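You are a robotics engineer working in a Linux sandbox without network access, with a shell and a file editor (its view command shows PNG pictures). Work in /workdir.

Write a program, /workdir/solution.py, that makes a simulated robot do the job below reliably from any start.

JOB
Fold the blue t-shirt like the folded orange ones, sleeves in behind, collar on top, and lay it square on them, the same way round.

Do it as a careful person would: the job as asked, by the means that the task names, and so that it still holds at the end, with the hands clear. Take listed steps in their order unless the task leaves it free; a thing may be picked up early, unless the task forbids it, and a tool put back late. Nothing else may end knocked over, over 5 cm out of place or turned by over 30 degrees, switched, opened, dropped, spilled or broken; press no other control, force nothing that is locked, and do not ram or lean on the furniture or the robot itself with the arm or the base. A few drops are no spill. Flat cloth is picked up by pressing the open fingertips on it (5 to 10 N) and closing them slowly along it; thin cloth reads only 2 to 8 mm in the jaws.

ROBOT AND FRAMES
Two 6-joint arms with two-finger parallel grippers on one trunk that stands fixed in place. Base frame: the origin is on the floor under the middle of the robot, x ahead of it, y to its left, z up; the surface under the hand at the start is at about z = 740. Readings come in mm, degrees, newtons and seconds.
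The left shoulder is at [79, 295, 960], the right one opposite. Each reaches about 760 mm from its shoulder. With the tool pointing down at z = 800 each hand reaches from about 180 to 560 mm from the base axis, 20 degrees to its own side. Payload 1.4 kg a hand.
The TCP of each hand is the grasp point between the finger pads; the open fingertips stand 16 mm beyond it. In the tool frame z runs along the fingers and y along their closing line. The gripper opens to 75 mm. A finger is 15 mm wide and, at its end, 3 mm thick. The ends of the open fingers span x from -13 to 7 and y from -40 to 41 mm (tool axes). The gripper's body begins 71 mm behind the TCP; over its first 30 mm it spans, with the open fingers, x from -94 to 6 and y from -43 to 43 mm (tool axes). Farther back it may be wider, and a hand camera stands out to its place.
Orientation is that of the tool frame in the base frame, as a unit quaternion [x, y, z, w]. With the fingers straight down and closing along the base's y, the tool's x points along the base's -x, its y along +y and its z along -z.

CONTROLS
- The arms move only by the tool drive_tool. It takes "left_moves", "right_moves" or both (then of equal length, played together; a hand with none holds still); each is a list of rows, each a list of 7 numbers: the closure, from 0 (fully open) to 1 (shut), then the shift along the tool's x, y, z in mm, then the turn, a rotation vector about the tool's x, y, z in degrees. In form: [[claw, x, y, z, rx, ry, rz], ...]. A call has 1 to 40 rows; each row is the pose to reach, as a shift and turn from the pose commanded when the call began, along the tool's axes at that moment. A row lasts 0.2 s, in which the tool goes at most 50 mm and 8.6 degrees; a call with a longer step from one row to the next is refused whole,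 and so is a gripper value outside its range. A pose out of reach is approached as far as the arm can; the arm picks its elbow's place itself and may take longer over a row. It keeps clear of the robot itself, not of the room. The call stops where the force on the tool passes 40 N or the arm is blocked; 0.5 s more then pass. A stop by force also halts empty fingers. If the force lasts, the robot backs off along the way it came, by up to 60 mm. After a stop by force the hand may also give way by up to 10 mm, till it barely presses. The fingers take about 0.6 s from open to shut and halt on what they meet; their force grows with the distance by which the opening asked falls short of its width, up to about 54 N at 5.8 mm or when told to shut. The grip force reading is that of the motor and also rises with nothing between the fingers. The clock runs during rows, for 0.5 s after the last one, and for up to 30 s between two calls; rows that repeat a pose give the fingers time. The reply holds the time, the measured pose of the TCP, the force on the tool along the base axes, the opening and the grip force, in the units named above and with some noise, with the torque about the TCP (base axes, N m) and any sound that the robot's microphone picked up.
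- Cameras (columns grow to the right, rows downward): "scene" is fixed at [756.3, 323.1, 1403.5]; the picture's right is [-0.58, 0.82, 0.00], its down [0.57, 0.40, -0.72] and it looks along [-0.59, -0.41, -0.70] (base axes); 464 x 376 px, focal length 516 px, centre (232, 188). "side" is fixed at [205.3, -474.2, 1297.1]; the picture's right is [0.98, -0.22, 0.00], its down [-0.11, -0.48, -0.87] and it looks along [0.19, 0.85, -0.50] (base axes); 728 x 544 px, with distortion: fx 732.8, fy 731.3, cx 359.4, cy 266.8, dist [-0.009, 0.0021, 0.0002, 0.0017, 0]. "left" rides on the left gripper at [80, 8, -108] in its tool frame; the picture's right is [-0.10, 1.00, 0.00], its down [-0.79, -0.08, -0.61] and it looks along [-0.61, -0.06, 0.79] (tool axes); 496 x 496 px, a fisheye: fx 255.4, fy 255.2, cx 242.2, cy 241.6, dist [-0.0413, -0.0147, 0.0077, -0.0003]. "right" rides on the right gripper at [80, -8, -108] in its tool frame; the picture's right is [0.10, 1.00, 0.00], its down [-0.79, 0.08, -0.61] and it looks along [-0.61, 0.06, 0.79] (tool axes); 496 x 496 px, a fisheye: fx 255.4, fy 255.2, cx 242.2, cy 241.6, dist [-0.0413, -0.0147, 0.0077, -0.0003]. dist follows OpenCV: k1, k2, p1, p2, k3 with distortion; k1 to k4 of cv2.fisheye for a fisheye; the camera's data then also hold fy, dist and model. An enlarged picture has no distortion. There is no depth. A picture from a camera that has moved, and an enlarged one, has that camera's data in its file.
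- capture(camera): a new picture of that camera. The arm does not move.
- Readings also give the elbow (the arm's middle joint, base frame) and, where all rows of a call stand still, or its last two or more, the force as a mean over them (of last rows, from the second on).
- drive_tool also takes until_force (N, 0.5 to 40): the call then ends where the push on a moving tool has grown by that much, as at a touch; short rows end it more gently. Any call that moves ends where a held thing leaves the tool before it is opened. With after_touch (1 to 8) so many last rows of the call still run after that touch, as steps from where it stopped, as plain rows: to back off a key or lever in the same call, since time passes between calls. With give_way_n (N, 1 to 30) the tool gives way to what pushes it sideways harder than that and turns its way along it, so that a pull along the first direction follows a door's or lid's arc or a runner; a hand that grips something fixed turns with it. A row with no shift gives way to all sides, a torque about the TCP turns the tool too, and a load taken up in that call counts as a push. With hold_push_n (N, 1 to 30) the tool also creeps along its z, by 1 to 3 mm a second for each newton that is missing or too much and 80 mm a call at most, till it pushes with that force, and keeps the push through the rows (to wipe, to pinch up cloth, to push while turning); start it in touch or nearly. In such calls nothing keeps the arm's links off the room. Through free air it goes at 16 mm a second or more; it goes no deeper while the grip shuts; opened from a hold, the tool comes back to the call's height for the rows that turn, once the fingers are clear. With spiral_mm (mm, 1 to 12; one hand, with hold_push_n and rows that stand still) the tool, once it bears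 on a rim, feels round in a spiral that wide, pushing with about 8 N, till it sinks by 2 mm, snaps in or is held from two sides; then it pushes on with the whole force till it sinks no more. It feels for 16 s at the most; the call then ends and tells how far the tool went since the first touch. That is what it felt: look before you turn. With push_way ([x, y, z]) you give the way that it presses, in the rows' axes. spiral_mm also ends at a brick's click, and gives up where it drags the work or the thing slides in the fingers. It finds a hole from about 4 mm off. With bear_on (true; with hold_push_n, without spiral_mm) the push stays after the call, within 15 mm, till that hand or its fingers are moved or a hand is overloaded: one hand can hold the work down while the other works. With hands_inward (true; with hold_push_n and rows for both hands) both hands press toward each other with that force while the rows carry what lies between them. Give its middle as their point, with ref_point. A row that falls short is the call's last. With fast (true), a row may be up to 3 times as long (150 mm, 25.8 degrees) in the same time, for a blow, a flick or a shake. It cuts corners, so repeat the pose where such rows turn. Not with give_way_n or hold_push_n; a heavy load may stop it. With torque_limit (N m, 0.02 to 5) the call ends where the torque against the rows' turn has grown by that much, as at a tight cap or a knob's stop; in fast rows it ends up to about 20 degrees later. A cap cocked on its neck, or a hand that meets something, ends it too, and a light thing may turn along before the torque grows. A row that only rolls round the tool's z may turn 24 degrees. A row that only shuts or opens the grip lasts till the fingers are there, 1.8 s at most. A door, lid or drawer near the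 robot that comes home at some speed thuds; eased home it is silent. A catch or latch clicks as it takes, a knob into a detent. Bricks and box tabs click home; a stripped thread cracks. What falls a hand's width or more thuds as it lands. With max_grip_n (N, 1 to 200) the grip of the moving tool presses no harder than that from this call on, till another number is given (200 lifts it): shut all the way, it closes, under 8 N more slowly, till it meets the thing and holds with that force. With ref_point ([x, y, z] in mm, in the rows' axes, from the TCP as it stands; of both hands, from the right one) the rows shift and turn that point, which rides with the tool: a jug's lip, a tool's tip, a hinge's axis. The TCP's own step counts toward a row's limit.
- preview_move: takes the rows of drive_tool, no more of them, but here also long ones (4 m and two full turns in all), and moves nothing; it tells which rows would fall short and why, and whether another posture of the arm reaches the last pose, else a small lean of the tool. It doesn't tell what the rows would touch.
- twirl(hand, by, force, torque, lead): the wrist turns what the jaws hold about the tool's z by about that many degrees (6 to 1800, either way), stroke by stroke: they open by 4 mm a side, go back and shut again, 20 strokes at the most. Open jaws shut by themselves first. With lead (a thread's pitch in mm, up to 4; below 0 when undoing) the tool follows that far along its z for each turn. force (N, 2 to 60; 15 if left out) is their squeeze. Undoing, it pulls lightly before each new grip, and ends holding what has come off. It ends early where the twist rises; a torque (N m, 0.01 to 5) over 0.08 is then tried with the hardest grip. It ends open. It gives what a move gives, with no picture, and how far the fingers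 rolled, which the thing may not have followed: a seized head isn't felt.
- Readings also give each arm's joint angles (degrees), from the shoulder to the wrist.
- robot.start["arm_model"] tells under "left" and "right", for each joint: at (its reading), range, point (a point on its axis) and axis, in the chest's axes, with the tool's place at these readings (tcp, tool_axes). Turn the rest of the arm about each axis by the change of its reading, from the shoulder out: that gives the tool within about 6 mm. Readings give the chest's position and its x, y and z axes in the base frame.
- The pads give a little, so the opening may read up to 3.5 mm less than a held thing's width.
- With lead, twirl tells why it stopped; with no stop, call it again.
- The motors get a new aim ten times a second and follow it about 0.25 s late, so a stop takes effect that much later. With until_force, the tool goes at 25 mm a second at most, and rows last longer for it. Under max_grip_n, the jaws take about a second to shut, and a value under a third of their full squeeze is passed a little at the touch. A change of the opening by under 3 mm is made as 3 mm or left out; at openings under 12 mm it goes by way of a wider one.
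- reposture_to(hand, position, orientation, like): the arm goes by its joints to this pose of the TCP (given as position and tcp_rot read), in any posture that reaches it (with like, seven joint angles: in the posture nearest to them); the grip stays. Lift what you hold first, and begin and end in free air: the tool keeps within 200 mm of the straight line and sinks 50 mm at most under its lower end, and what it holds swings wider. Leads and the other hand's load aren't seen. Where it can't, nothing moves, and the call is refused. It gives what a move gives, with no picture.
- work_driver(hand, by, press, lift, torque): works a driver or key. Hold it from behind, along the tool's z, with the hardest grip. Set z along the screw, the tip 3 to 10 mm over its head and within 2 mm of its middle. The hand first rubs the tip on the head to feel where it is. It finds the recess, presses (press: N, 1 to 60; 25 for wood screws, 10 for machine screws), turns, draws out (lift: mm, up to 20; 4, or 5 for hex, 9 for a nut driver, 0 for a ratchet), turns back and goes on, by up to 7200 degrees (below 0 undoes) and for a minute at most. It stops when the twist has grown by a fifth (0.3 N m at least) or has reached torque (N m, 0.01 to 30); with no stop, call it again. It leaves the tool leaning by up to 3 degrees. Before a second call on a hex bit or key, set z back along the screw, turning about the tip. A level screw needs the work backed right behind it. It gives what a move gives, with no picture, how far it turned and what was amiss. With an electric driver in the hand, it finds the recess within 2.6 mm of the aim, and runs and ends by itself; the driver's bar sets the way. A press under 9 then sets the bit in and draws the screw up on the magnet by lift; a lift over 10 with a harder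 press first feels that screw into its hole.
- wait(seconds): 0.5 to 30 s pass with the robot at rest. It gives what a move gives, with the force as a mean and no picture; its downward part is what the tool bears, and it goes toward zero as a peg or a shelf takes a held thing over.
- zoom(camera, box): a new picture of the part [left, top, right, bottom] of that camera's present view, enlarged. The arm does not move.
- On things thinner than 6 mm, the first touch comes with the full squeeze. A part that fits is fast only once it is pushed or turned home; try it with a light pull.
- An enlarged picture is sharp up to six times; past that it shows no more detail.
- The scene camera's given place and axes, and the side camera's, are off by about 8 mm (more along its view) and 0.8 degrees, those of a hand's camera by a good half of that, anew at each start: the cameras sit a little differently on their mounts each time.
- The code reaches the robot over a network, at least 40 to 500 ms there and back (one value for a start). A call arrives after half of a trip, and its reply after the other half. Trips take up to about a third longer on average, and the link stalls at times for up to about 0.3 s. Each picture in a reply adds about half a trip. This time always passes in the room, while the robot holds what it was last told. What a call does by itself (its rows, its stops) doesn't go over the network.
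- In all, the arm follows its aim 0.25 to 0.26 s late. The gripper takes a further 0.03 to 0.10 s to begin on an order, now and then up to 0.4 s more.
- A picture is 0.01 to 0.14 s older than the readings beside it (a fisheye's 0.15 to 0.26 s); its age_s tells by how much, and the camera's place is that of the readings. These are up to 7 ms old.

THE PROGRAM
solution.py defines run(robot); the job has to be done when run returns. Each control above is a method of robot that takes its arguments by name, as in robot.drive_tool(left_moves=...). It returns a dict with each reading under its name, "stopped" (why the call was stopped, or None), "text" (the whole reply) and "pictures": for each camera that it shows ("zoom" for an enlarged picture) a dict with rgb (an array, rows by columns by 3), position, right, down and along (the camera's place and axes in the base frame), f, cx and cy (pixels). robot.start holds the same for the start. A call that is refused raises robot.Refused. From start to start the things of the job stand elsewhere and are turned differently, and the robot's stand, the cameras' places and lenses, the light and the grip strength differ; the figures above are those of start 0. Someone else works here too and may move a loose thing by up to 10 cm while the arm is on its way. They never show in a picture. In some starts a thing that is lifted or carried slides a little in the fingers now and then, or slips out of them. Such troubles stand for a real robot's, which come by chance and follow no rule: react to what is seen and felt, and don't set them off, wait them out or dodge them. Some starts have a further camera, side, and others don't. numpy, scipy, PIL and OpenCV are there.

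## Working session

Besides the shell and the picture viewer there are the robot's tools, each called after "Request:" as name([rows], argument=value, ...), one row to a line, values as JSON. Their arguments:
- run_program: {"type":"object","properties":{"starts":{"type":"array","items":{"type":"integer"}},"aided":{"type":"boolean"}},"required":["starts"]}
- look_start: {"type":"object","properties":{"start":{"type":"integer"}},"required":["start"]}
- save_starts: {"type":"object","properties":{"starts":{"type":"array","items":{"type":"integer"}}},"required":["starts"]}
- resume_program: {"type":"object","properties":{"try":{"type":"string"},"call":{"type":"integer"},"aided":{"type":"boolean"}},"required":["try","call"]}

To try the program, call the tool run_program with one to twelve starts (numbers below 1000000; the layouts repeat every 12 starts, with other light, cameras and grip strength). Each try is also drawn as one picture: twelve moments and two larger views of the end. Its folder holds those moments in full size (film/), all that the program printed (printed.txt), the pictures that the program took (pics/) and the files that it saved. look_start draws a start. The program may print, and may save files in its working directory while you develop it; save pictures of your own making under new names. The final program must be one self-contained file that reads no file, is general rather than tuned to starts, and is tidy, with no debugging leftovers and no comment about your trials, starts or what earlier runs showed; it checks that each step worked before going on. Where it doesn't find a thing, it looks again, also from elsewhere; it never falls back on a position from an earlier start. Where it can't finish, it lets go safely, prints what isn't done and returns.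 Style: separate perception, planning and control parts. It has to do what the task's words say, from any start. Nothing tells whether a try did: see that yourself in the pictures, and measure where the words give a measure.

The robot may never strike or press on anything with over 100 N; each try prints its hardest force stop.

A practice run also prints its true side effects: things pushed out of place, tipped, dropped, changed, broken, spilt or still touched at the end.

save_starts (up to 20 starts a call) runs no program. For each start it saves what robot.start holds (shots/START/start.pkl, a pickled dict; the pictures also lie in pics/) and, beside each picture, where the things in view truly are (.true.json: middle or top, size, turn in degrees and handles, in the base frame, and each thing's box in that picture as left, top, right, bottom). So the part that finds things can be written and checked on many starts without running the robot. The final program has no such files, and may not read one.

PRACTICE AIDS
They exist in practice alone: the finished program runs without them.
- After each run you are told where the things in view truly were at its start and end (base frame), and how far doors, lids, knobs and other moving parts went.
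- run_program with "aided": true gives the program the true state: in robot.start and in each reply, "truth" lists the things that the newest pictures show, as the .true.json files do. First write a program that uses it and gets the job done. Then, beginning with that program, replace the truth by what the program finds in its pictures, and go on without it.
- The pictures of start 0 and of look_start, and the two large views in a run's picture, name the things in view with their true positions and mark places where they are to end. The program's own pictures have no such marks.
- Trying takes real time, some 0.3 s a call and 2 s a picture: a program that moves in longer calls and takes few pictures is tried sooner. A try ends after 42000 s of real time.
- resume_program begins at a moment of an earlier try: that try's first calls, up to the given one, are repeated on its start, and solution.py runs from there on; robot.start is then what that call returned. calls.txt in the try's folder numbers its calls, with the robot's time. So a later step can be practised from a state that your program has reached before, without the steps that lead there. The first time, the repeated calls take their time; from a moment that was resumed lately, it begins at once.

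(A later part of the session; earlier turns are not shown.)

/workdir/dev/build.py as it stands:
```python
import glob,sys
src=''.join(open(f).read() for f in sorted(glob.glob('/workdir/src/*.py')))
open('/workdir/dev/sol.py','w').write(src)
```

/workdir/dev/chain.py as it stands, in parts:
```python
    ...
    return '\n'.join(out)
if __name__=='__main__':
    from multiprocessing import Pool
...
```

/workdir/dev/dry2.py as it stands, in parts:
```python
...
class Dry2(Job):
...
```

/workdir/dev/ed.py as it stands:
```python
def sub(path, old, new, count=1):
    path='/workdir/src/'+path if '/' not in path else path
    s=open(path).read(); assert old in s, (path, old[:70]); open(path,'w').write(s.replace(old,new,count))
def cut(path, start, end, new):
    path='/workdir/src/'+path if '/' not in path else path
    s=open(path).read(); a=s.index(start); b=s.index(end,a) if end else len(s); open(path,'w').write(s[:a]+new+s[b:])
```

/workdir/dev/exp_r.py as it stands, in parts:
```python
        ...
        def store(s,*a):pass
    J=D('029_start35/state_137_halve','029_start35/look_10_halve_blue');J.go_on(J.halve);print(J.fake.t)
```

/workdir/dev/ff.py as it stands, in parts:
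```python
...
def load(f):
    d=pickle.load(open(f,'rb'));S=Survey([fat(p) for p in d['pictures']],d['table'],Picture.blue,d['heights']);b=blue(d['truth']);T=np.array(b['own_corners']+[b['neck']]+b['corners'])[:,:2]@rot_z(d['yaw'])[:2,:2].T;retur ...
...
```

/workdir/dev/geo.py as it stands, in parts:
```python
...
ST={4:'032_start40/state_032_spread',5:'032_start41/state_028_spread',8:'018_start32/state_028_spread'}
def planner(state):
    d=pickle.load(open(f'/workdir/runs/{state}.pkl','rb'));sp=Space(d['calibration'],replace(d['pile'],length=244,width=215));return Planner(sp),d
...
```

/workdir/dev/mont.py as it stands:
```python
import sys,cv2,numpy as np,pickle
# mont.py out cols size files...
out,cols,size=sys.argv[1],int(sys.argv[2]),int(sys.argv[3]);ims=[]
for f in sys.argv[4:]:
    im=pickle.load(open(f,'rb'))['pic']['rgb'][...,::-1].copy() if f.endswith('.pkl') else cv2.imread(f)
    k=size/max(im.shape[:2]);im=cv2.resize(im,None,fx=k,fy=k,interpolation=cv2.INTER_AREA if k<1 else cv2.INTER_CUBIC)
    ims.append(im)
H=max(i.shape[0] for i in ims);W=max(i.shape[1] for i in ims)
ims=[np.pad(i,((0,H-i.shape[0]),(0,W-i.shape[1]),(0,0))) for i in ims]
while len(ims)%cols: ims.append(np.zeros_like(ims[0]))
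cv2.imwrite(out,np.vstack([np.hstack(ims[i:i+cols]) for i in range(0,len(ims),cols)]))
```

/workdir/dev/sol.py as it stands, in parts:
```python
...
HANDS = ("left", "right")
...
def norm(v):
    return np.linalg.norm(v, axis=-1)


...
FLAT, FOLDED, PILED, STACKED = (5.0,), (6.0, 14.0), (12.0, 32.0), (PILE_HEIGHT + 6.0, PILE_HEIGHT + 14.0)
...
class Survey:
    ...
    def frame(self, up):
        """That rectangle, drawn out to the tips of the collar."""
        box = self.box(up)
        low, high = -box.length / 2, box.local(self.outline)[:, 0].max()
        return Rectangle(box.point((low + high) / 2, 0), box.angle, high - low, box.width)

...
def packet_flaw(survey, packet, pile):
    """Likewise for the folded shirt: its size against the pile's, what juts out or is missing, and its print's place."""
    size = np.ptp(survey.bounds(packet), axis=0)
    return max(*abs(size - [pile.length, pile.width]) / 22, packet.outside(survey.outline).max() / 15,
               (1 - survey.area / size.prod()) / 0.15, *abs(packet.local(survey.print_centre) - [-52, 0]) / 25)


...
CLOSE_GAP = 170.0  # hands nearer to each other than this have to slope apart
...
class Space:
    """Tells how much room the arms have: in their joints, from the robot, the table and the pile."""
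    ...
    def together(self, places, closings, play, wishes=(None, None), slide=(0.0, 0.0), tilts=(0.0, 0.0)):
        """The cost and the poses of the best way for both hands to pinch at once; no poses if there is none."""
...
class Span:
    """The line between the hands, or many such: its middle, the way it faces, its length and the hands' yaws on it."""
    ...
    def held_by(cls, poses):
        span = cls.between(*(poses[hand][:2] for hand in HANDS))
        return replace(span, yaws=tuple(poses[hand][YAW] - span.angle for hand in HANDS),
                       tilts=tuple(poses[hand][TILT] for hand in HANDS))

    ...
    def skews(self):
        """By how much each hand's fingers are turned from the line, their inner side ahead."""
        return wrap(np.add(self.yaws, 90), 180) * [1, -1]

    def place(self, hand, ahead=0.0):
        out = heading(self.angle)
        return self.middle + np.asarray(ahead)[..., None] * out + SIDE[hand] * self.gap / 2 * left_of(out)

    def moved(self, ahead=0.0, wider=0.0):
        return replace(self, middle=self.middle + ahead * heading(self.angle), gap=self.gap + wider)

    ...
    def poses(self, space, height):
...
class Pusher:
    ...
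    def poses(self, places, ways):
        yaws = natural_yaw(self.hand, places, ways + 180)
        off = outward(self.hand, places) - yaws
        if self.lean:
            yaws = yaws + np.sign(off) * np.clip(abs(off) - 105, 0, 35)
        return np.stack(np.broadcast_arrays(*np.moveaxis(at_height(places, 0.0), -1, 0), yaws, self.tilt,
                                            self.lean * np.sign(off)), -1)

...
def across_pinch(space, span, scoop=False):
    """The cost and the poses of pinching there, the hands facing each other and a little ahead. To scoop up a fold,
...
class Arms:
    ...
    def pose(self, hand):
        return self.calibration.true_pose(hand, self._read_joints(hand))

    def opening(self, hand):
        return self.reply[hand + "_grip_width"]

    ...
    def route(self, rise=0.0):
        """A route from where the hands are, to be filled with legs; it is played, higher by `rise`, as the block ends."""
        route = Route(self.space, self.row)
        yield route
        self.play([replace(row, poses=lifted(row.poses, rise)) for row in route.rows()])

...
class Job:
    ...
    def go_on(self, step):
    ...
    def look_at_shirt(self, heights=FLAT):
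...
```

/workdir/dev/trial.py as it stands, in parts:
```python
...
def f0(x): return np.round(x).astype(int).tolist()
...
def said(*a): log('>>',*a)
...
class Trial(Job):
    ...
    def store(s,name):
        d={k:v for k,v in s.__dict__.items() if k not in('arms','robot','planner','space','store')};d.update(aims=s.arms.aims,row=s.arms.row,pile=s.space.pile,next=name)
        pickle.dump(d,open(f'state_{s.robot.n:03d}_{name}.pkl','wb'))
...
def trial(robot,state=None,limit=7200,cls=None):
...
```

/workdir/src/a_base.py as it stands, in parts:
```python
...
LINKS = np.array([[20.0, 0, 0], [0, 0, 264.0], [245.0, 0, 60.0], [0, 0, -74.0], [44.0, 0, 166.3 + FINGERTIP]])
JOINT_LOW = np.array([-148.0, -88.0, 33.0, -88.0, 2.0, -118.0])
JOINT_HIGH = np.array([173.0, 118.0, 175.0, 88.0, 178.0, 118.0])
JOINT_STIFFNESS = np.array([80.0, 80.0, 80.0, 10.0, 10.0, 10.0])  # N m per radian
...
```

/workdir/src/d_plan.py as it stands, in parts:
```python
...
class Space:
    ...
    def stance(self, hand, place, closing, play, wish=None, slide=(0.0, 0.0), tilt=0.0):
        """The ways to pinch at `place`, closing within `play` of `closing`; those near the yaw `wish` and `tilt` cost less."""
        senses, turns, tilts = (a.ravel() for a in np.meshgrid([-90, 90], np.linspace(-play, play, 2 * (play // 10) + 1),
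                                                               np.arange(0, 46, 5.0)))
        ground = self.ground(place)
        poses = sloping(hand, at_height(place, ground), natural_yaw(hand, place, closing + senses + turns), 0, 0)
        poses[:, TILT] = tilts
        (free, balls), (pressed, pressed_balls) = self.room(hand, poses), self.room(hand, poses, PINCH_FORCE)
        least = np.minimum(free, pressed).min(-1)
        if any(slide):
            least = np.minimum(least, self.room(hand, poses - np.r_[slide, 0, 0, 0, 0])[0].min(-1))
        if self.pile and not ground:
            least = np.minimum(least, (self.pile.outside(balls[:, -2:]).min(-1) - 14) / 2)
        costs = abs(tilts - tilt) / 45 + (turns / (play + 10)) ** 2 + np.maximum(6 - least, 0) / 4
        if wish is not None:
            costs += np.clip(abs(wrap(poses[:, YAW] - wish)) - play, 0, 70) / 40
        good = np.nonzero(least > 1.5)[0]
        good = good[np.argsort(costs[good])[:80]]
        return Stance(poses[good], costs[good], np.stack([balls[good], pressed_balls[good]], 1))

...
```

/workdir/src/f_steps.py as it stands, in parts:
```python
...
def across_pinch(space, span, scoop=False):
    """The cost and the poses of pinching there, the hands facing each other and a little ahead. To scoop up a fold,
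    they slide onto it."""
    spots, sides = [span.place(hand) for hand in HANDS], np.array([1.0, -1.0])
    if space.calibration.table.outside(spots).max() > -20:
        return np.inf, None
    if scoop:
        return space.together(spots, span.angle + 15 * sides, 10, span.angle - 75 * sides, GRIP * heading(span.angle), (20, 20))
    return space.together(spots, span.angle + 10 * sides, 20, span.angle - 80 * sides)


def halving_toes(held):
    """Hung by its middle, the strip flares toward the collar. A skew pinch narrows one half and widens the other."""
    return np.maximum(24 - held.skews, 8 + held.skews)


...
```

```bash
cd /workdir/dev && cat > /tmp/m1map.py <<'E'
import sys;sys.path.insert(0,'/workdir/dev')
from chain import *
P,d=planner(ST[int(sys.argv[1])]);sp=Space(P.space.calibration);print(np.round(sp.calibration.errors['left'][:6],1),np.round(sp.calibration.errors['right'][:6],1))
ys=np.arange(-100,301,50)
for a in(-90,-80,-70,-60,-45):
    print('angle',a,*[f'{y:11d}' for y in ys])
    for x in range(380,521,20):
        row=[]
        for y in ys:
            c,p=across_pinch(sp,Span(np.array([x,y],float),a,120.))
            if p: H=Span.held_by(p);row.append(f'{c:4.1f}{"i" if H.yaws[0]<0 else "o"}{H.skews[0]:3.0f}{H.skews[1]:3.0f}')
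            else: row.append('          .')
        print('     ',x,*row)
E
OMP_NUM_THREADS=1 python3 /tmp/m1map.py 0
```

```text
[ 0.4 -0.1 -0.   1.1 -0.3  2.7] [-0.6  0.2  0.   2.6 -1.9  1.3]
angle -90        -100         -50           0          50         100         150         200         250         300
      380           .  3.3i 30 20  3.3i 30 20  4.3o 20 30  4.3o 20 30  5.0o 20 30           .           .           .
      400           .  2.5i 30 20  2.1i 30 20  4.2o 30 30  3.8o 20 30  3.6o 10 20  5.1o  0-10           .           .
      420           .  4.8o  0 20  2.5i 30 10  3.5o 30 20  3.2o 10 10  3.2o 10 10  3.4o  0 -0           .           .
      440           .           .  2.9i 30 10  4.6o 30 20  3.9o 30 10  3.7o 10 -0  3.3o  0 -0           .           .
      460           .           .           .  5.3o 30 20  4.7o 30 10  3.9o  0 -0  4.1o  0-10           .           .
      480           .           .           .  5.4o 30 20  4.9o  0-10  4.8o  0-10  4.5o  0-10           .           .
      500           .           .           .           .           .           .  4.5o  0-10           .           .
      520           .           .           .           .           .           .           .           .           .
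angle -80        -100         -50           0          50         100         150         200         250         300
      380           .  3.0i 30-10  2.8i 30-10  3.0i 30-10           .           .           .           .           .
      400           .  2.2i 20-10  2.0i 30 20  1.9i 30 20  2.5i 30 20  3.8o 10 20  3.9o  0 -0  4.4o  0-10           .
      420           .  4.9o  0 20  1.7i 30 -0  1.7i 30 10  2.5i 30 10  3.2o 10 10  3.2o 10 10  3.6o  0-10           .
      440           .  5.4o  0 30  1.7i 30 -0  1.8i 30 10  2.9i 30 10  3.2o 10 10  3.2o 10 10  3.6o  0-10           .
      460           .  6.4o  0 30  5.3o  0 30  2.0i 30 10  3.9o  0 -0  3.5o 30 20  3.6o 10 10  4.1o  0-10           .
      480           .           .           .  2.5i 30 10  4.7o  0-10  4.1o  0-10  3.9o  0 -0           .           .
      500           .           .           .           .  5.5o 30 30  4.5o  0-10  4.3o  0-10           .           .
      520           .           .           .           .           .           .           .           .           .
angle -70        -100         -50           0          50         100         150         200         250         300
      380           .  2.3i 30-10  2.3i 30-10  2.3i 30-10  2.5i 30 -0  2.6i 30 -0  4.7o  0-10  4.7o  0-10           .
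      400           .  1.6i 10-10  1.7i 20-10  1.7i 20-10  1.7i 30 10  1.8i 30 10  3.6o  0-10  3.6o  0-10  3.6o -0-10
      420           .  1.8i 10-10  1.5i 20 -0  1.7i 30 10  1.7i 30 10  1.8i 30 10  3.2o 10 10  3.2o 10 10           .
      440           .  5.7o  0 30  1.5i 20 -0  1.7i 30 -0  1.8i 30 -0  2.0i 30 10  3.2o 10 10  3.4o -0  0           .
      460           .           .  2.9i 20 -0  1.7i 30 -0  1.8i 30 10  2.3i 30 -0  3.2o 10 10  3.4o  0 -0           .
      480           .           .           .  2.1i 30 10  1.8i 30 -0  2.6i 30 10  3.5o 30 20  3.9o  0 -0           .
      500           .           .           .           .  1.9i 30 -0  2.9i 30 -0  4.2o  0 -0  4.2o  0-10           .
      520           .           .           .           .  5.7o 30 30  3.2i 30 10  4.5o  0 -0           .           .
angle -60        -100         -50           0          50         100         150         200         250         300
      380  1.9i  0-10  1.5i 10-10  1.5i 10-10  1.5i 10-10  1.7i 20-10  1.9i 30 -0  1.9i 30-10  2.7i 30-10  3.6o  0-10
      400  2.2i 30 -0  1.4i  0 -0  1.5i 10 -0  1.5i 10-10  1.6i 30 -0  1.7i 30 -0  1.8i 30 10  2.9i 30-10  3.4o  0 -0
      420           .  1.4i 10 -0  1.4i 10 -0  1.5i 10-10  1.6i 30 -0  1.7i 30 -0  1.8i 30 10  3.0i 30-10  3.4o  0 -0
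      440           .  1.8i  0 -0  1.4i 10 -0  1.5i 20 -0  1.6i 20 -0  1.7i 30 -0  1.8i 30 -0  3.2o 10 10  3.6o  0-10
      460           .           .  1.4i 10 -0  1.5i 20 -0  1.7i 20-10  1.7i 30 -0  1.8i 30 -0  3.2o 10 10  4.6o  0-10
      480           .           .           .  1.6i 20 -0  1.7i 20-10  1.7i 30 -0  1.9i 30 -0  3.2o 10 10           .
      500           .           .           .  2.9i 10-10  1.7i 30 -0  1.7i 30 -0  2.0i 30 -0  3.8o  0 -0           .
      520           .           .           .           .  5.8o  0-10  1.8i 30 -0  2.2i 30 -0  4.0o  0 -0           .
angle -45        -100         -50           0          50         100         150         200         250         300
      380  1.3i 20 -0  1.3i 20 -0  1.4i 20 -0  1.4i  0 -0  1.4i  0 -0  1.5i 20 -0  1.5i 20 -0  1.6i 30 -0  1.6i 30 -0
      400  1.5i-10 10  1.3i 20 -0  1.4i 20 -0  1.4i  0 -0  1.4i  0 -0  1.5i 20 -0  1.5i 20 -0  1.6i 30 -0  1.6i 30 -0
      420  1.8i 20 -0  1.3i 20 -0  1.3i 20 -0  1.4i  0 -0  1.4i 10-10  1.5i 20 -0  1.5i 20 -0  1.6i 30 -0  1.6i 30 -0
      440  2.1i 30 -0  1.4i  0 -0  1.3i 20 -0  1.3i  0 -0  1.4i 10-10  1.5i 20 -0  1.5i 20 -0  1.6i 30 -0  1.6i 30 -0
      460  2.3i 30 -0  2.0i 30 10  1.4i  0 -0  1.3i  0 -0  1.4i 10-10  1.5i 20 -0  1.5i 20 -0  1.7i 30 -0  1.7i 30 -0
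      480           .  2.3i 30 -0  1.4i  0 -0  1.4i 20 -0  1.4i 10-10  1.5i 20 -0  1.5i 20 -0  1.7i 30 -0  2.4i 30-10
      500           .           .           .  1.4i  0 -0  1.4i 10 -0  1.4i 20 -0  1.4i 20 -0  1.7i 30 -0           .
      520           .           .           .           .  1.5i 10 -0  1.4i 20 -0  1.5i 20 -0  1.7i 30 -0           .
```

```bash
cd /workdir/dev && cat > exp_t.py <<'E'
from exp_m1 import *
def show(s,tag): said('POSE',tag,[f0(s.arms.pose(h)) for h in HANDS],[s.arms.opening(h) for h in HANDS],round(norm(s.arms.pose('left')[:3]-s.arms.pose('right')[:3])))
class T(Trial):
    def spread(s,*a): raise Timeout
    def fetch(s,*a): raise Timeout
    tolerance=1.3
def force(skews,sense):
    old=sol.across_pinch
    def new(space,span,scoop=False):
        if scoop: return old(space,span,scoop)
        c=span.angle+np.array(skews)*[1,-1];r=space.together([span.place(h) for h in HANDS],c,1,c-1+np.array(sense));return r
    sol.across_pinch=new
class T1(T):
    def stack(s): s.store('stack');s.step='stack';S=s.look_at_shirt(FOLDED);sol.packet_flaw(S,S.frame(S.centre-S.print_centre),s.space.pile)
if __name__=='__main__':
    import dry2,trial;said=trial.said=print
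    if sys.argv[1:]: force(*eval(sys.argv[1]))
    J=dry2.Dry2('029_start35/state_137_halve','031_start35/look_10_halve_blue');J.box=replace(J.box,width=199);J.go_on(J.halve)
E
cat >> trial.py <<'E'
_add_lay=sol.add_lay
def add_lay(route,span,travel,hang,rest,clearance=40.):
    if span.gap<CLOSE_GAP: said('lay start',[f0(p) for p in span.moved(travel).poses(route.space,hang).values()],'held',f0(span.tilts),'toes',f0(span.toes),'skews',f0(span.skews),'end',[f0(p) for p in span.poses(route.space,rest).values()])
    _add_lay(route,span,travel,hang,rest,clearance)
sol.add_lay=add_lay
E
(OMP_NUM_THREADS=1 python3 exp_t.py > /tmp/a.txt 2>&1 &  OMP_NUM_THREADS=1 python3 exp_t.py '([38,10],[-90,90])' > /tmp/b.txt 2>&1; wait); cut -c1-250 /tmp/a.txt; head -12 /tmp/b.txt | cut -c1-250
```

```text
box c[419, 121] a-86.2 L454 W200 ragged 12 -11
strip c[419, 121] a-86.2 L470 W188
box c[420, 121] a-86.2 L468 W199 ragged 1 -1
frame c[420, 121] a-86.2 L470 W199
strip_flaw 0.81 w [202, 202, 199, 199, 202] bounds [[-236, -101], [235, 101]] out 1 fill 1.0 print [64, -1]
packet lay [300, 200] 5.0 228 0.6 [90, 90]
   packet [300. 200.] 5.0 228.5 0.6 [90. 90.]
lay start [[521, 292, 944, 95, -25, -7], [534, 148, 944, 95, 65, -14]] held [0, 40] toes [24, 24] skews [0, 0] end [[294, 272, 755, 95, 0, 0], [306, 128, 755, 95, 40, 0]]
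      pinch [486. 131.   4.   0.] [353. 122.   4.  40.]
lay start [[521, 292, 944, 95, -25, -7], [534, 148, 944, 95, 65, -14]] held [0, 40] toes [24, 24] skews [0, 0] end [[294, 272, 755, 95, 0, 0], [306, 128, 755, 95, 40, 0]]
box c[393, 208] a5.1 L241 W211 ragged 1 -2
frame c[393, 208] a5.1 L242 W211
packet_flaw 0.68 w [213, 212, 212, 212, 213] bounds [[-122, -107], [121, 106]] out 1 fill 1.0 print [-50, 0]
   shove Pusher(hand='right', width=0, tilt=-12, lean=10, cost=1.0) c[537, -173] a-1.5 L244 W213
box c[393, 208] a5.1 L241 W211 ragged 1 -2
frame c[393, 208] a5.1 L242 W211
packet_flaw 0.68 w [213, 212, 212, 212, 213] bounds [[-122, -107], [121, 106]] out 1 fill 1.0 print [-50, 0]
      pinch [302. 272. -70.  20.] [314. 129.  80.  40.]
pile lay [438, -170] -1 191 225
box c[537, -173] a-1.7 L245 W213 ragged 1 -1
frame c[538, -173] a-1.7 L246 W213
packet_flaw 0.16 w [214, 214, 213, 214, 214] bounds [[-124, -107], [123, 107]] out 1 fill 1.0 print [-49, 0]
stack_flaw 0.07 w [214, 214, 214, 214, 214] bounds [[-124, -108], [124, 108]] out 2 fill 1.0 print [-48, 0]
   shove Pusher(hand='left', width=0, tilt=-12, lean=33, cost=3.0) c[550, -262] a-5.6 L244 W213
box c[550, -262] a-5.6 L244 W214 ragged 1 -2
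frame c[551, -262] a-5.6 L245 W214
box c[419, 121] a-86.2 L454 W200 ragged 12 -11
strip c[419, 121] a-86.2 L470 W188
box c[420, 121] a-86.2 L468 W199 ragged 1 -1
frame c[420, 121] a-86.2 L470 W199
strip_flaw 0.81 w [202, 202, 199, 199, 202] bounds [[-236, -101], [235, 101]] out 1 fill 1.0 print [64, -1]
packet lay [300, 200] 5.0 228 0.6 [-53, 79]
   packet [300. 200.] 5.0 228.5 0.6 [-53.  79.]
lay start [[521, 292, 944, -48, 35, 0], [534, 148, 944, 84, 60, -7]] held [0, 40] toes [45, 19] skews [37, 11] end [[294, 272, 755, -48, 0, 0], [306, 128, 755, 84, 40, 0]]
      pinch [ 486.  131. -139.    0.] [353. 122.  -7.  40.]
lay start [[521, 292, 944, -48, 35, 0], [534, 148, 944, 84, 60, -7]] held [0, 40] toes [45, 19] skews [37, 11] end [[294, 272, 755, -48, 0, 0], [306, 128, 755, 84, 40, 0]]
box c[393, 208] a5.1 L241 W211 ragged 1 -2
frame c[393, 208] a5.1 L242 W211
```

```bash
cd /workdir && cat > solution.py <<'E'
import sys, os
sys.path.insert(0,'/workdir/dev')
def run(robot):
    import trial, exp_t
    n=int(os.path.basename(os.getcwd())[:3])
    if n==36: exp_t.force([38,10],[-90,90])
    trial.trial(robot,state='029_start35/state_137_halve',limit=1,cls=exp_t.T if n==35 else exp_t.T1)
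E
```

```text
(no output)
```

Request:
resume_program(try="029_start35", call=137, aided=true)

```text
start 35: the program ran to its end; ended at 342 s after 72 calls; force stops 0; side effects: none; picture: runs/035_start35/film.png
truly, at the start (base frame, mm): blue t-shirt middle [500.0, 82.0, 766.0], its own corners (two of the hem, then the upper outer ends) [[446.0, 57.0, 746.0], [470.0, 105.0, 742.0], [511.0, 49.0, 741.0], [493.0, 228.0, 747.0]], the middle of its top edge [539.0, 122.0, 742.0], 20% lying open; folded orange t-shirt middle [569.0, -292.0, 771.0], turned -111.0 degrees
truly, at the end (base frame, mm): blue t-shirt middle [557.0, -285.0, 794.0], its own corners (two of the hem, then the upper outer ends) [[679.0, -259.0, 788.0], [654.0, -368.0, 785.0], [591.0, -308.0, 787.0], [618.0, -314.0, 798.0]], the middle of its top edge [668.0, -310.0, 788.0], 29% lying open; folded orange t-shirt middle [564.0, -296.0, 771.0], turned -104.0 degrees; folded orange t-shirt middle [563.0, -296.0, 750.0], turned -107.0 degrees
8 steps ['>> DONE None False\n']
```

Request:
resume_program(try="029_start35", call=137, aided=true)

```text
start 35: the program ran to its end; ended at 248 s after 18 calls; force stops 0; side effects: none; picture: runs/036_start35/film.png
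truly, at the start (base frame, mm): blue t-shirt middle [500.0, 82.0, 766.0], its own corners (two of the hem, then the upper outer ends) [[446.0, 57.0, 746.0], [470.0, 105.0, 742.0], [511.0, 49.0, 741.0], [493.0, 228.0, 747.0]], the middle of its top edge [539.0, 122.0, 742.0], 20% lying open; folded orange t-shirt middle [569.0, -292.0, 771.0], turned -111.0 degrees
truly, at the end (base frame, mm): blue t-shirt middle [386.0, 185.0, 754.0], its own corners (two of the hem, then the upper outer ends) [[480.0, 302.0, 750.0], [499.0, 147.0, 744.0], [428.0, 205.0, 745.0], [422.0, 156.0, 751.0]], the middle of its top edge [503.0, 218.0, 747.0], 28% lying open
1 steps ['>> DONE the blue shirt is not folded False\n']
```

```bash
cd /workdir; grep '^>> ' runs/035_start35/log.txt | grep -v '^>> box' | cut -c1-290; echo; grep '^>> ' runs/036_start35/log.txt | cut -c1-290 | tail -9; ls runs/035_start35/top*; python3 dev/mont.py /tmp/m.png 4 440 runs/035_start35/top_11*.png runs/035_start35/top_*inspect*.png $(ls runs/035_start35/top_*restore*.png | tail -1) runs/036_start35/top_11*.png
```

```text
>> STEP halve call 137 t 187.3
>> LOOK 10_halve_blue area 93081 print 6525 cut False centre [419, 127] {'corners': [[346.0, -107.0, 753.0], [520.0, -128.0, 742.0], [538.0, 361.0, 743.0], [306.0, 341.0, 747.0]], 'top_z': 765.0, 'lies_open': 0.55}
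>> frame c[420, 116] a-86.4 L465 W200
>> strip_flaw 0.81 w [219, 205, 199, 194, 195] bounds [[-241, -110], [230, 111]] out 11 fill 0.9 print [72, 3]
>> packet lay [300, 200] 5.0 228 0.6 [90, 90]
>> lay start [[521, 291, 944, 95, -25, -7], [534, 149, 944, 95, 65, -14]] held [0, 40] toes [24, 24] skews [0, 0] end [[294, 271, 755, 95, 0, 0], [306, 129, 755, 95, 45, 0]]
>> pinch ('l', [485, 129, 4, 0], 'err', [1, 3, 0], 6.2) ('r', [353, 120, 4, 40], 'err', [0, 1, 2], 6.8)
>> lay start [[521, 291, 944, 95, -25, -7], [534, 149, 944, 95, 65, -14]] held [0, 40] toes [24, 24] skews [0, 0] end [[294, 271, 755, 95, 0, 0], [306, 129, 755, 95, 45, 0]]
>> STEP stack call 147 t 238.9
>> LOOK 11_stack_blue area 48756 print 6925 cut False centre [363, 212] {'corners': [[269.0, 100.0, 751.0], [481.0, 105.0, 757.0], [482.0, 316.0, 759.0], [259.0, 304.0, 758.0]], 'top_z': 775.0, 'lies_open': 0.3}
>> frame c[367, 211] a3.7 L240 W211
>> packet_flaw 0.65 w [205, 204, 216, 222, 206] bounds [[-123, -110], [120, 113]] out 8 fill 0.9 print [-43, -2]
>> LOOK 12_stack_orange area 43131 print 6156 cut False centre [551, -279] {'corners': [[269.0, 100.0, 751.0], [481.0, 105.0, 757.0], [482.0, 316.0, 759.0], [259.0, 304.0, 758.0]], 'top_z': 775.0, 'lies_open': 0.3}
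>> truth [('blue t-s', [368, 216, 753], None, None), ('folded o', [572, -286, 771], -111.0, 0), ('folded o', [571, -280, 750], -114.0, 0)]
>> pile c[549, -279] a-19.3 L238 W210
>> shove Pusher(hand='right', width=0, tilt=-12, lean=10, cost=1.0) from c[549, -279] a-19.3 L238 W210 to c[538, -190] a-3.0 L238 W210 goal c[503, -108] a13.4 L238 W210 [571, -406, 740, -109, -12, 10] [596, -292, 740, -91, -12, 10]
>> STEP stack call 161 t 264.0
>> LOOK 13_stack_blue area 48081 print 7156 cut False centre [361, 213] {'corners': [[269.0, 100.0, 751.0], [481.0, 105.0, 757.0], [482.0, 316.0, 759.0], [259.0, 304.0, 758.0]], 'top_z': 775.0, 'lies_open': 0.3}
>> frame c[366, 212] a3.9 L241 W207
>> packet_flaw 0.64 w [204, 201, 212, 220, 203] bounds [[-124, -108], [119, 111]] out 8 fill 0.9 print [-42, -2]
>> LOOK 14_stack_orange area 43437 print 6137 cut False centre [547, -194] {'corners': [[269.0, 100.0, 751.0], [481.0, 105.0, 757.0], [482.0, 316.0, 759.0], [259.0, 304.0, 758.0]], 'top_z': 775.0, 'lies_open': 0.3}
>> truth [('blue t-s', [368, 216, 753], None, None), ('folded o', [568, -197, 771], -95.0, 0), ('folded o', [565, -198, 750], -98.0, 0)]
>> pile c[545, -195] a-4.1 L239 W212
>> shove Pusher(hand='right', width=0, tilt=-12, lean=10, cost=1.0) from c[545, -195] a-4.1 L239 W212 to c[504, -100] a15.0 L239 W212 goal c[504, -100] a15.0 L239 W212 [600, -313, 740, -94, -12, 10] [590, -179, 740, -73, -12, 10]
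>> STEP stack call 175 t 290.0
>> LOOK 15_stack_blue area 48018 print 7093 cut False centre [360, 212] {'corners': [[269.0, 100.0, 751.0], [481.0, 105.0, 757.0], [482.0, 316.0, 759.0], [259.0, 304.0, 758.0]], 'top_z': 775.0, 'lies_open': 0.3}
>> frame c[365, 211] a3.8 L240 W208
>> packet_flaw 0.62 w [205, 200, 212, 219, 206] bounds [[-123, -107], [119, 111]] out 8 fill 0.91 print [-42, -2]
>> LOOK 16_stack_orange area 43831 print 6156 cut False centre [514, -102] {'corners': [[269.0, 100.0, 751.0], [481.0, 105.0, 757.0], [482.0, 316.0, 759.0], [259.0, 304.0, 758.0]], 'top_z': 775.0, 'lies_open': 0.3}
>> truth [('blue t-s', [368, 216, 753], None, None), ('folded o', [533, -102, 771], -77.0, 0), ('folded o', [533, -92, 750], -80.0, 0)]
>> pile c[513, -104] a14.2 L240 W211
>> pinch ('l', [276, 271, -71, 20], 'err', [4, 3, 6], 6.7) ('r', [285, 137, 79, 45], 'err', [-2, 3, 6], 8.6)
>> pile lay [438, -123] 14 144 203
>> lay start [[622, -2, 984, -58, 35, 42], [657, -142, 984, 92, 55, -35]] held [19, 45] toes [6, 11] skews [18, 13] end [[420, -53, 796, -58, 20, 0], [455, -193, 796, 92, 45, 0]]
>> STEP inspect call 189 t 313.5
>> LOOK 17_inspect_blue area 48900 print 5931 cut False centre [511, -96] {'corners': [[437.0, -230.0, 795.0], [638.0, -191.0, 802.0], [603.0, 28.0, 778.0], [389.0, -29.0, 791.0]], 'top_z': 816.0, 'lies_open': 0.29}
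>> truth [('blue t-s', [522, -95, 794], None, None), ('folded o', [533, -102, 771], -77.0, 0), ('folded o', [533, -92, 750], -80.0, 0)]
>> frame c[515, -96] a13.9 L238 W214
>> packet_flaw 0.61 w [203, 210, 218, 221, 223] bounds [[-121, -110], [118, 115]] out 9 fill 0.91 print [-54, 2]
>> stack_flaw 0.76 w [203, 208, 215, 223, 224] bounds [[-118, -103], [122, 122]] out 16 fill 0.91 print [-50, 10]
>> STEP restore call 193 t 315.5
>> shove Pusher(hand='right', width=0, tilt=-12, lean=22, cost=1.5) from c[513, -104] a14.2 L240 W211 to c[544, -188] a1.9 L240 W211 goal c[556, -277] a-10.4 L240 W211 [486, 5, 740, 104, -12, -22] [547, -87, 740, 90, -12, -22]
>> LOOK 18_restore_blue area 49156 print 5900 cut False centre [540, -187] {'corners': [[439.0, -301.0, 795.0], [644.0, -305.0, 802.0], [656.0, -83.0, 778.0], [435.0, -94.0, 792.0]], 'top_z': 816.0, 'lies_open': 0.29}
>> truth [('blue t-s', [550, -185, 794], None, None), ('folded o', [560, -195, 771], -89.0, 0), ('folded o', [558, -192, 750], -92.0, 0)]
>> frame c[545, -188] a1.4 L239 W214
>> STEP restore call 201 t 328.5
>> shove Pusher(hand='right', width=0, tilt=-12, lean=22, cost=1.5) from c[541, -195] a1.7 L240 W211 to c[553, -284] a-10.6 L240 W211 goal c[553, -284] a-10.6 L240 W211 [539, -82, 740, 92, -12, -22] [578, -186, 740, 78, -12, -22]
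>> LOOK 19_restore_blue area 48643 print 5887 cut False centre [547, -278] {'corners': [[622.0, -418.0, 802.0], [688.0, -206.0, 778.0], [471.0, -163.0, 792.0], [425.0, -364.0, 795.0]], 'top_z': 817.0, 'lies_open': 0.29}
>> truth [('blue t-s', [560, -279, 794], None, None), ('folded o', [567, -290, 771], -104.0, 0), ('folded o', [566, -290, 750], -107.0, 0)]
>> frame c[551, -280] a-12.7 L237 W213
>> STEP restore call 209 t 341.2
>> DONE None False
>> END [{'name': 'blue t-shirt', 'centre': [557.0, -285.0, 794.0], 'corners': [[622.0, -418.0, 802.0], [688.0, -206.0, 778.0], [471.0, -163.0, 792.0], [425.0, -364.0, 795.0]], 'top_z': 817.0, 'own_corners': [[679.0, -259.0, 788.0], [654.0, -368.0, 785.0], [591.0, -308.0, 787.0], [618.0, -3

>> lay start [[533, 270, 944, -43, 35, 0], [557, 130, 944, 89, 60, -14]] held [0, 40] toes [45, 19] skews [37, 11] end [[308, 230, 755, -43, 0, 0], [332, 90, 755, 89, 40, 0]]
>> pinch ('l', [486, 128, -139, 0], 'err', [-4, 3, -1], 7.9) ('r', [354, 120, -7, 40], 'err', [0, 6, 3], 6.1)
>> lay start [[533, 270, 944, -43, 35, 0], [557, 130, 944, 89, 60, -14]] held [0, 40] toes [45, 19] skews [37, 11] end [[308, 230, 755, -43, 0, 0], [332, 90, 755, 89, 40, 0]]
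>> LOOK 11_stack_blue area 47368 print 6243 cut False centre [379, 191] {'corners': [[304.0, 64.0, 753.0], [513.0, 114.0, 761.0], [471.0, 321.0, 752.0], [262.0, 253.0, 762.0]], 'top_z': 782.0, 'lies_open': 0.28}
>> box c[378, 192] a16.3 L224 W209 ragged 11 -11
>> frame c[383, 194] a16.3 L234 W209
>> packet_flaw 0.87 w [201, 210, 209, 218, 208] bounds [[-120, -113], [115, 107]] out 10 fill 0.92 print [-40, 2]
>> DONE the blue shirt is not folded False
>> END [{'name': 'blue t-shirt', 'centre': [386.0, 185.0, 754.0], 'corners': [[304.0, 64.0, 753.0], [513.0, 114.0, 761.0], [471.0, 321.0, 752.0], [262.0, 253.0, 762.0]], 'top_z': 782.0, 'own_corners': [[480.0, 302.0, 750.0], [499.0, 147.0, 744.0], [428.0, 205.0, 745.0], [422.0, 156.0, 751.
runs/035_start35/top_10_halve_blue.png
runs/035_start35/top_11_stack_blue.png
runs/035_start35/top_12_stack_orange.png
runs/035_start35/top_13_stack_blue.png
runs/035_start35/top_14_stack_orange.png
runs/035_start35/top_15_stack_blue.png
runs/035_start35/top_16_stack_orange.png
runs/035_start35/top_17_inspect_blue.png
runs/035_start35/top_18_restore_blue.png
runs/035_start35/top_19_restore_blue.png
```

View /tmp/m.png

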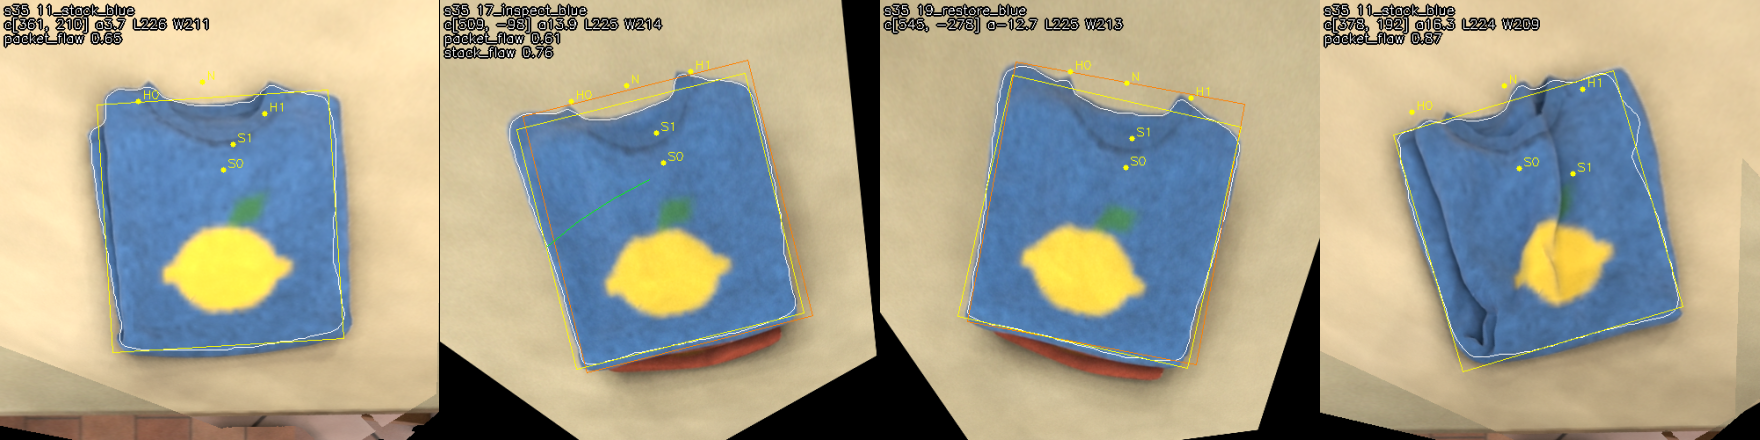

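View /workdir/runs/035_start35/film.png

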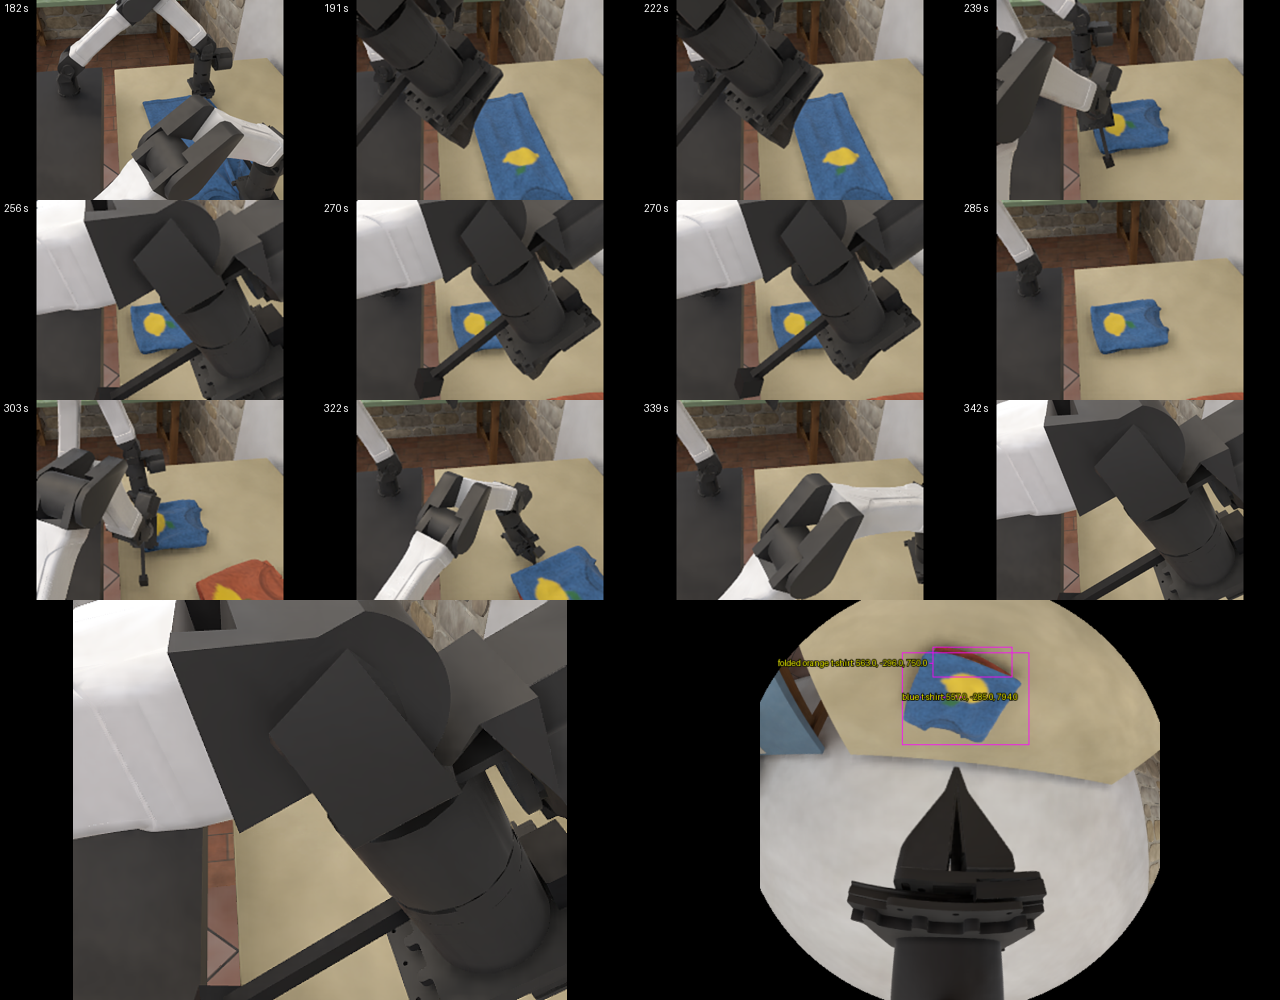

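```bash
cd /workdir/dev; python3 - <<'E'
import pickle
s=pickle.load(open('/workdir/shots/0/start.pkl','rb'))
m=s['arm_model']['left']
print([j['range'] for j in (m['joints'] if 'joints' in m else m)] if not isinstance(m,dict) or 'joints' in m else m)
E
cat > /tmp/e2.py <<'E'
from ed import *
sub('a_base.py','2.0, -118.0])','2.0, -121.0])');sub('a_base.py','178.0, 118.0])','178.0, 121.0])')
sub('d_plan.py','''        senses, turns, tilts = (a.ravel() for a in np.meshgrid([-90, 90], np.linspace(-play, play, 2 * (play // 10) + 1),
                                                               np.arange(0, 46, 5.0)))''','''        turns = np.arange(-play, play + 1, 10.0 if play > 15 else 5.0)
        senses, turns, tilts = (a.ravel() for a in np.meshgrid([-90, 90], turns, np.arange(0, 46, 5.0)))''')
sub('f_steps.py','space.together(spots, span.angle + 10 * sides, 20, span.angle - 80 * sides)','space.together(spots, span.angle + 5 * sides, 15, tilts=(20, 20))')
sub('f_steps.py','np.maximum(24 - held.skews, 8 + held.skews)','np.interp(held.skews, [-10, 0, 20], [32, 24, 18])')
E
PYTHONPATH=. python3 /tmp/e2.py; python3 build.py; OMP_NUM_THREADS=1 python3 /tmp/m1map.py 0
```

```text
{'at': [15.16, 11.97, 0.0, 91.94, 75.87, 90.1, 15.14], 'range': [[-148.0, 173.0], [-88.0, 118.0], [0.0, 0.0], [2.0, 175.0], [-88.0, 88.0], [2.0, 178.0], [-118.0, 118.0]], 'point': [[60.0, 300.0, -40.9], [79.3, 294.7, 0.0], [79.3, 294.7, 0.0], [132.2, 280.4, 258.3], [375.6, 214.4, 257.6], [414.0, 204.1, 183.7], [376.0, 214.4, 148.3]], 'axis': [[0.0, 0.0, -1.0], [0.2616, 0.9652, 0.0], [0.0, 0.0, 0.0], [0.2616, 0.9652, 0.0], [0.2616, 0.9652, 0.0], [0.9652, -0.2616, 0.0038], [-0.0041, -0.0007, 1.0]], 'slides': [False, False, False, False, False, False, False], 'tcp': [332.6, 214.5, 17.1], 'tool_axes':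 [[-1.0, 0.0004, -0.0041], [0.0004, 1.0, 0.0007], [0.0041, 0.0007, -1.0]]}
[ 0.4 -0.1 -0.   1.1 -0.3  2.7] [-0.6  0.2  0.   2.6 -1.9  1.3]
angle -90        -100         -50           0          50         100         150         200         250         300
      380           .           .           .           .           .           .           .           .           .
      400           .  3.3o  5 20  3.6o 10 20  2.2o 10 15  2.2o 10 15  2.2o  5 10  2.4o -5-10           .           .
      420           .  1.8o  5 10  1.9o  5  5  1.9o  5  5  1.3o  5  5  1.3o  5  5  1.3o  0 -5           .           .
      440           .  1.9o  5 10  1.8o  5  5  1.9o  5  5  1.8o  5  5  1.5o  5  5  1.3o  0 -5           .           .
      460           .  2.7o  5 20  1.8o  5  5  1.9o  5  5  2.0o  5  5  1.8o  0 -5  1.7o  0 -5           .           .
      480           .           .  1.9o  5  5  1.9o  5  5  2.0o  5  5  1.9o  5 -0  2.1o  5 -5           .           .
      500           .           .  2.4o  5 15  1.9o  5 10  2.0o  5  5  1.9o  5 -0  2.2o  0-10           .           .
      520           .           .           .  2.0o  5 -0  2.0o  5  5  2.1o  5 -5           .           .           .
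angle -80        -100         -50           0          50         100         150         200         250         300
      380           .           .           .  2.8o -5-10  2.8o -5-10           .           .           .           .
      400           .  2.2i 20-10  2.5o  0-10  2.1o  0 -5  2.1o  5  5  2.1o  5  5  2.0o  5  5  2.5o -5-10           .
      420           .  1.7o  5  5  1.8o  5 10  1.3o  5  5  1.3o  5  5  1.3o  5  5  1.3o  5  5  1.4o  0 -5           .
      440           .  1.9o  5 10  1.8o  5 10  1.7o  0 -5  1.3o  5  5  1.3o  5  5  1.3o  5  5  1.5o  0 -5           .
      460           .           .  1.8o  5 10  1.9o  5  5  1.7o  0 -5  1.7o  5 10  1.7o  5 10  2.0o  0-10           .
      480           .           .  1.9o  5 10  1.9o  5  5  2.1o  5 -0  2.0o  0-10  1.8o  5  5           .           .
      500           .           .           .  1.9o  5  5  2.1o  5 -0  2.0o  5  5  2.0o  5  5           .           .
      520           .           .           .  1.9o  5  5  2.1o  5 15  2.0o  5 10  2.0o  5 -0           .           .
angle -70        -100         -50           0          50         100         150         200         250         300
      380           .  1.6i 15-10  1.6i 20-10  2.1i 20-10  2.4o  0 -5  2.4o  0 -5  2.4o  0 -5  2.4o  0 -5           .
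      400           .  1.2i 10-10  1.0i 20 -5  1.4i 20 -5  1.5o  0 -5  1.4o  0 -5  1.4o  0 -5  1.4o  0 -5  1.7o -0-10
      420           .  1.7i 10 -5  1.0i 20 -5  1.3o  5  5  1.3o  5  5  1.3o  5  5  1.3o  5  5  1.3o  5  5           .
      440           .  1.9o  5 10  1.2i 20 -0  1.4o  5  5  1.3o  5  5  1.3o  5  5  1.3o  5  5  1.3o  5  5           .
      460           .  2.5o  5 10  1.9o  5  5  1.7i 20 -5  1.5o 10 15  1.3o  5  5  1.3o  5  5  1.2o  5  5           .
      480           .           .  2.0o  5  5  1.9i 20 -5  2.0o  5  5  1.7o  0 -5  1.7o  5 10  1.7o  0 -0           .
      500           .           .           .  2.1o  5  5  2.1o  5  5  1.9o  0 -5  1.8o  0 -5  2.0o  0-10           .
      520           .           .           .  2.2o  5  5  2.1o  5  5  2.0o  5 -0  1.9o  5  5           .           .
angle -60        -100         -50           0          50         100         150         200         250         300
      380  1.5i  5-10  0.6i  5 -5  0.6i 10 -5  0.8i 15 -5  1.0i 20 -5  1.5i 20 -5  1.5o  0 -5  1.4o  0 -5  1.4o  0 -5
      400  1.9i-10  5  0.6i 10 -5  0.6i 10 -5  0.8i 15  5  1.0i 20 -5  1.4o  5  5  1.4o  5  5  1.3o  5  5  1.3o  5  5
      420           .  1.0i  0 -0  0.6i 10 -5  0.8i 15  5  1.1i 20 -0  1.4o  5  5  1.4o  5  5  1.3o  5  5  1.4o  0 -5
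      440           .  1.5i  0 -0  0.8i 10 -0  0.9i 15 -0  1.1i 20 -0  1.4o  5  5  1.3o  5  5  1.3o  5  5  1.4o  0 -5
      460           .           .  1.1i 10 -5  0.9i 15 -0  1.2i 20 -0  1.3o  5  5  1.3o  5  5  1.3o  5  5  2.7o  0-10
      480           .           .  2.2o  5 10  1.2i 15 -5  1.2i 20 -0  1.3o  5  5  1.3o  5  5  1.3o  5  5           .
      500           .           .  3.3o  5 10  1.9o  5  5  1.4i 20 -0  1.7o  0 -5  1.7o  0 -0  1.6o  0 -0           .
      520           .           .           .  2.4o  5 15  2.0o  5 -0  1.9o  5 -0  1.7o  0 -0  1.7o  0 -0           .
angle -45        -100         -50           0          50         100         150         200         250         300
      380  0.5i  0 -0  0.5i  0 -0  0.5i  0 -0  0.5i  0 -0  0.6i 10 -0  0.8i 15  5  1.0i 20  5  1.4o  5  5  1.4o  5  5
      400  0.6i 10  5  0.5i  0 -0  0.5i  0 -0  0.5i  0 -0  0.6i 10  5  0.8i 15  5  1.0i 20  5  1.4o  5  5  1.4o  5  5
      420  1.1i 20 -0  0.5i  0 -0  0.5i  0 -0  0.6i  5  5  0.6i 10  5  0.7i 15  5  1.1i 20  5  1.4o  5  5  1.4o  5  5
      440           .  0.8i 15 -0  0.5i  0 -0  0.6i  5  5  0.6i 10  5  0.7i 15  5  1.1i 20 -0  1.4o  5  5  1.3o  5  5
      460           .           .  0.6i 10  5  0.6i  5  5  0.6i 10  5  0.7i 15  5  1.1i 20 -0  1.4o  5  5  1.3o  5  5
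      480           .           .  1.3i  0 -0  0.6i 10  5  0.6i 10  5  0.8i 15  5  1.1i 20 -0  1.3o  5  5  2.0o  0 -5
      500           .           .           .  1.0i  0 -0  0.7i 10 -0  0.9i 15  5  1.1i 20 -0  1.3o  5  5           .
      520           .           .           .  2.4i -5  5  1.0i  5 -5  1.1i 20 -0  1.1i 20 -0  1.6o  5  5           .
```

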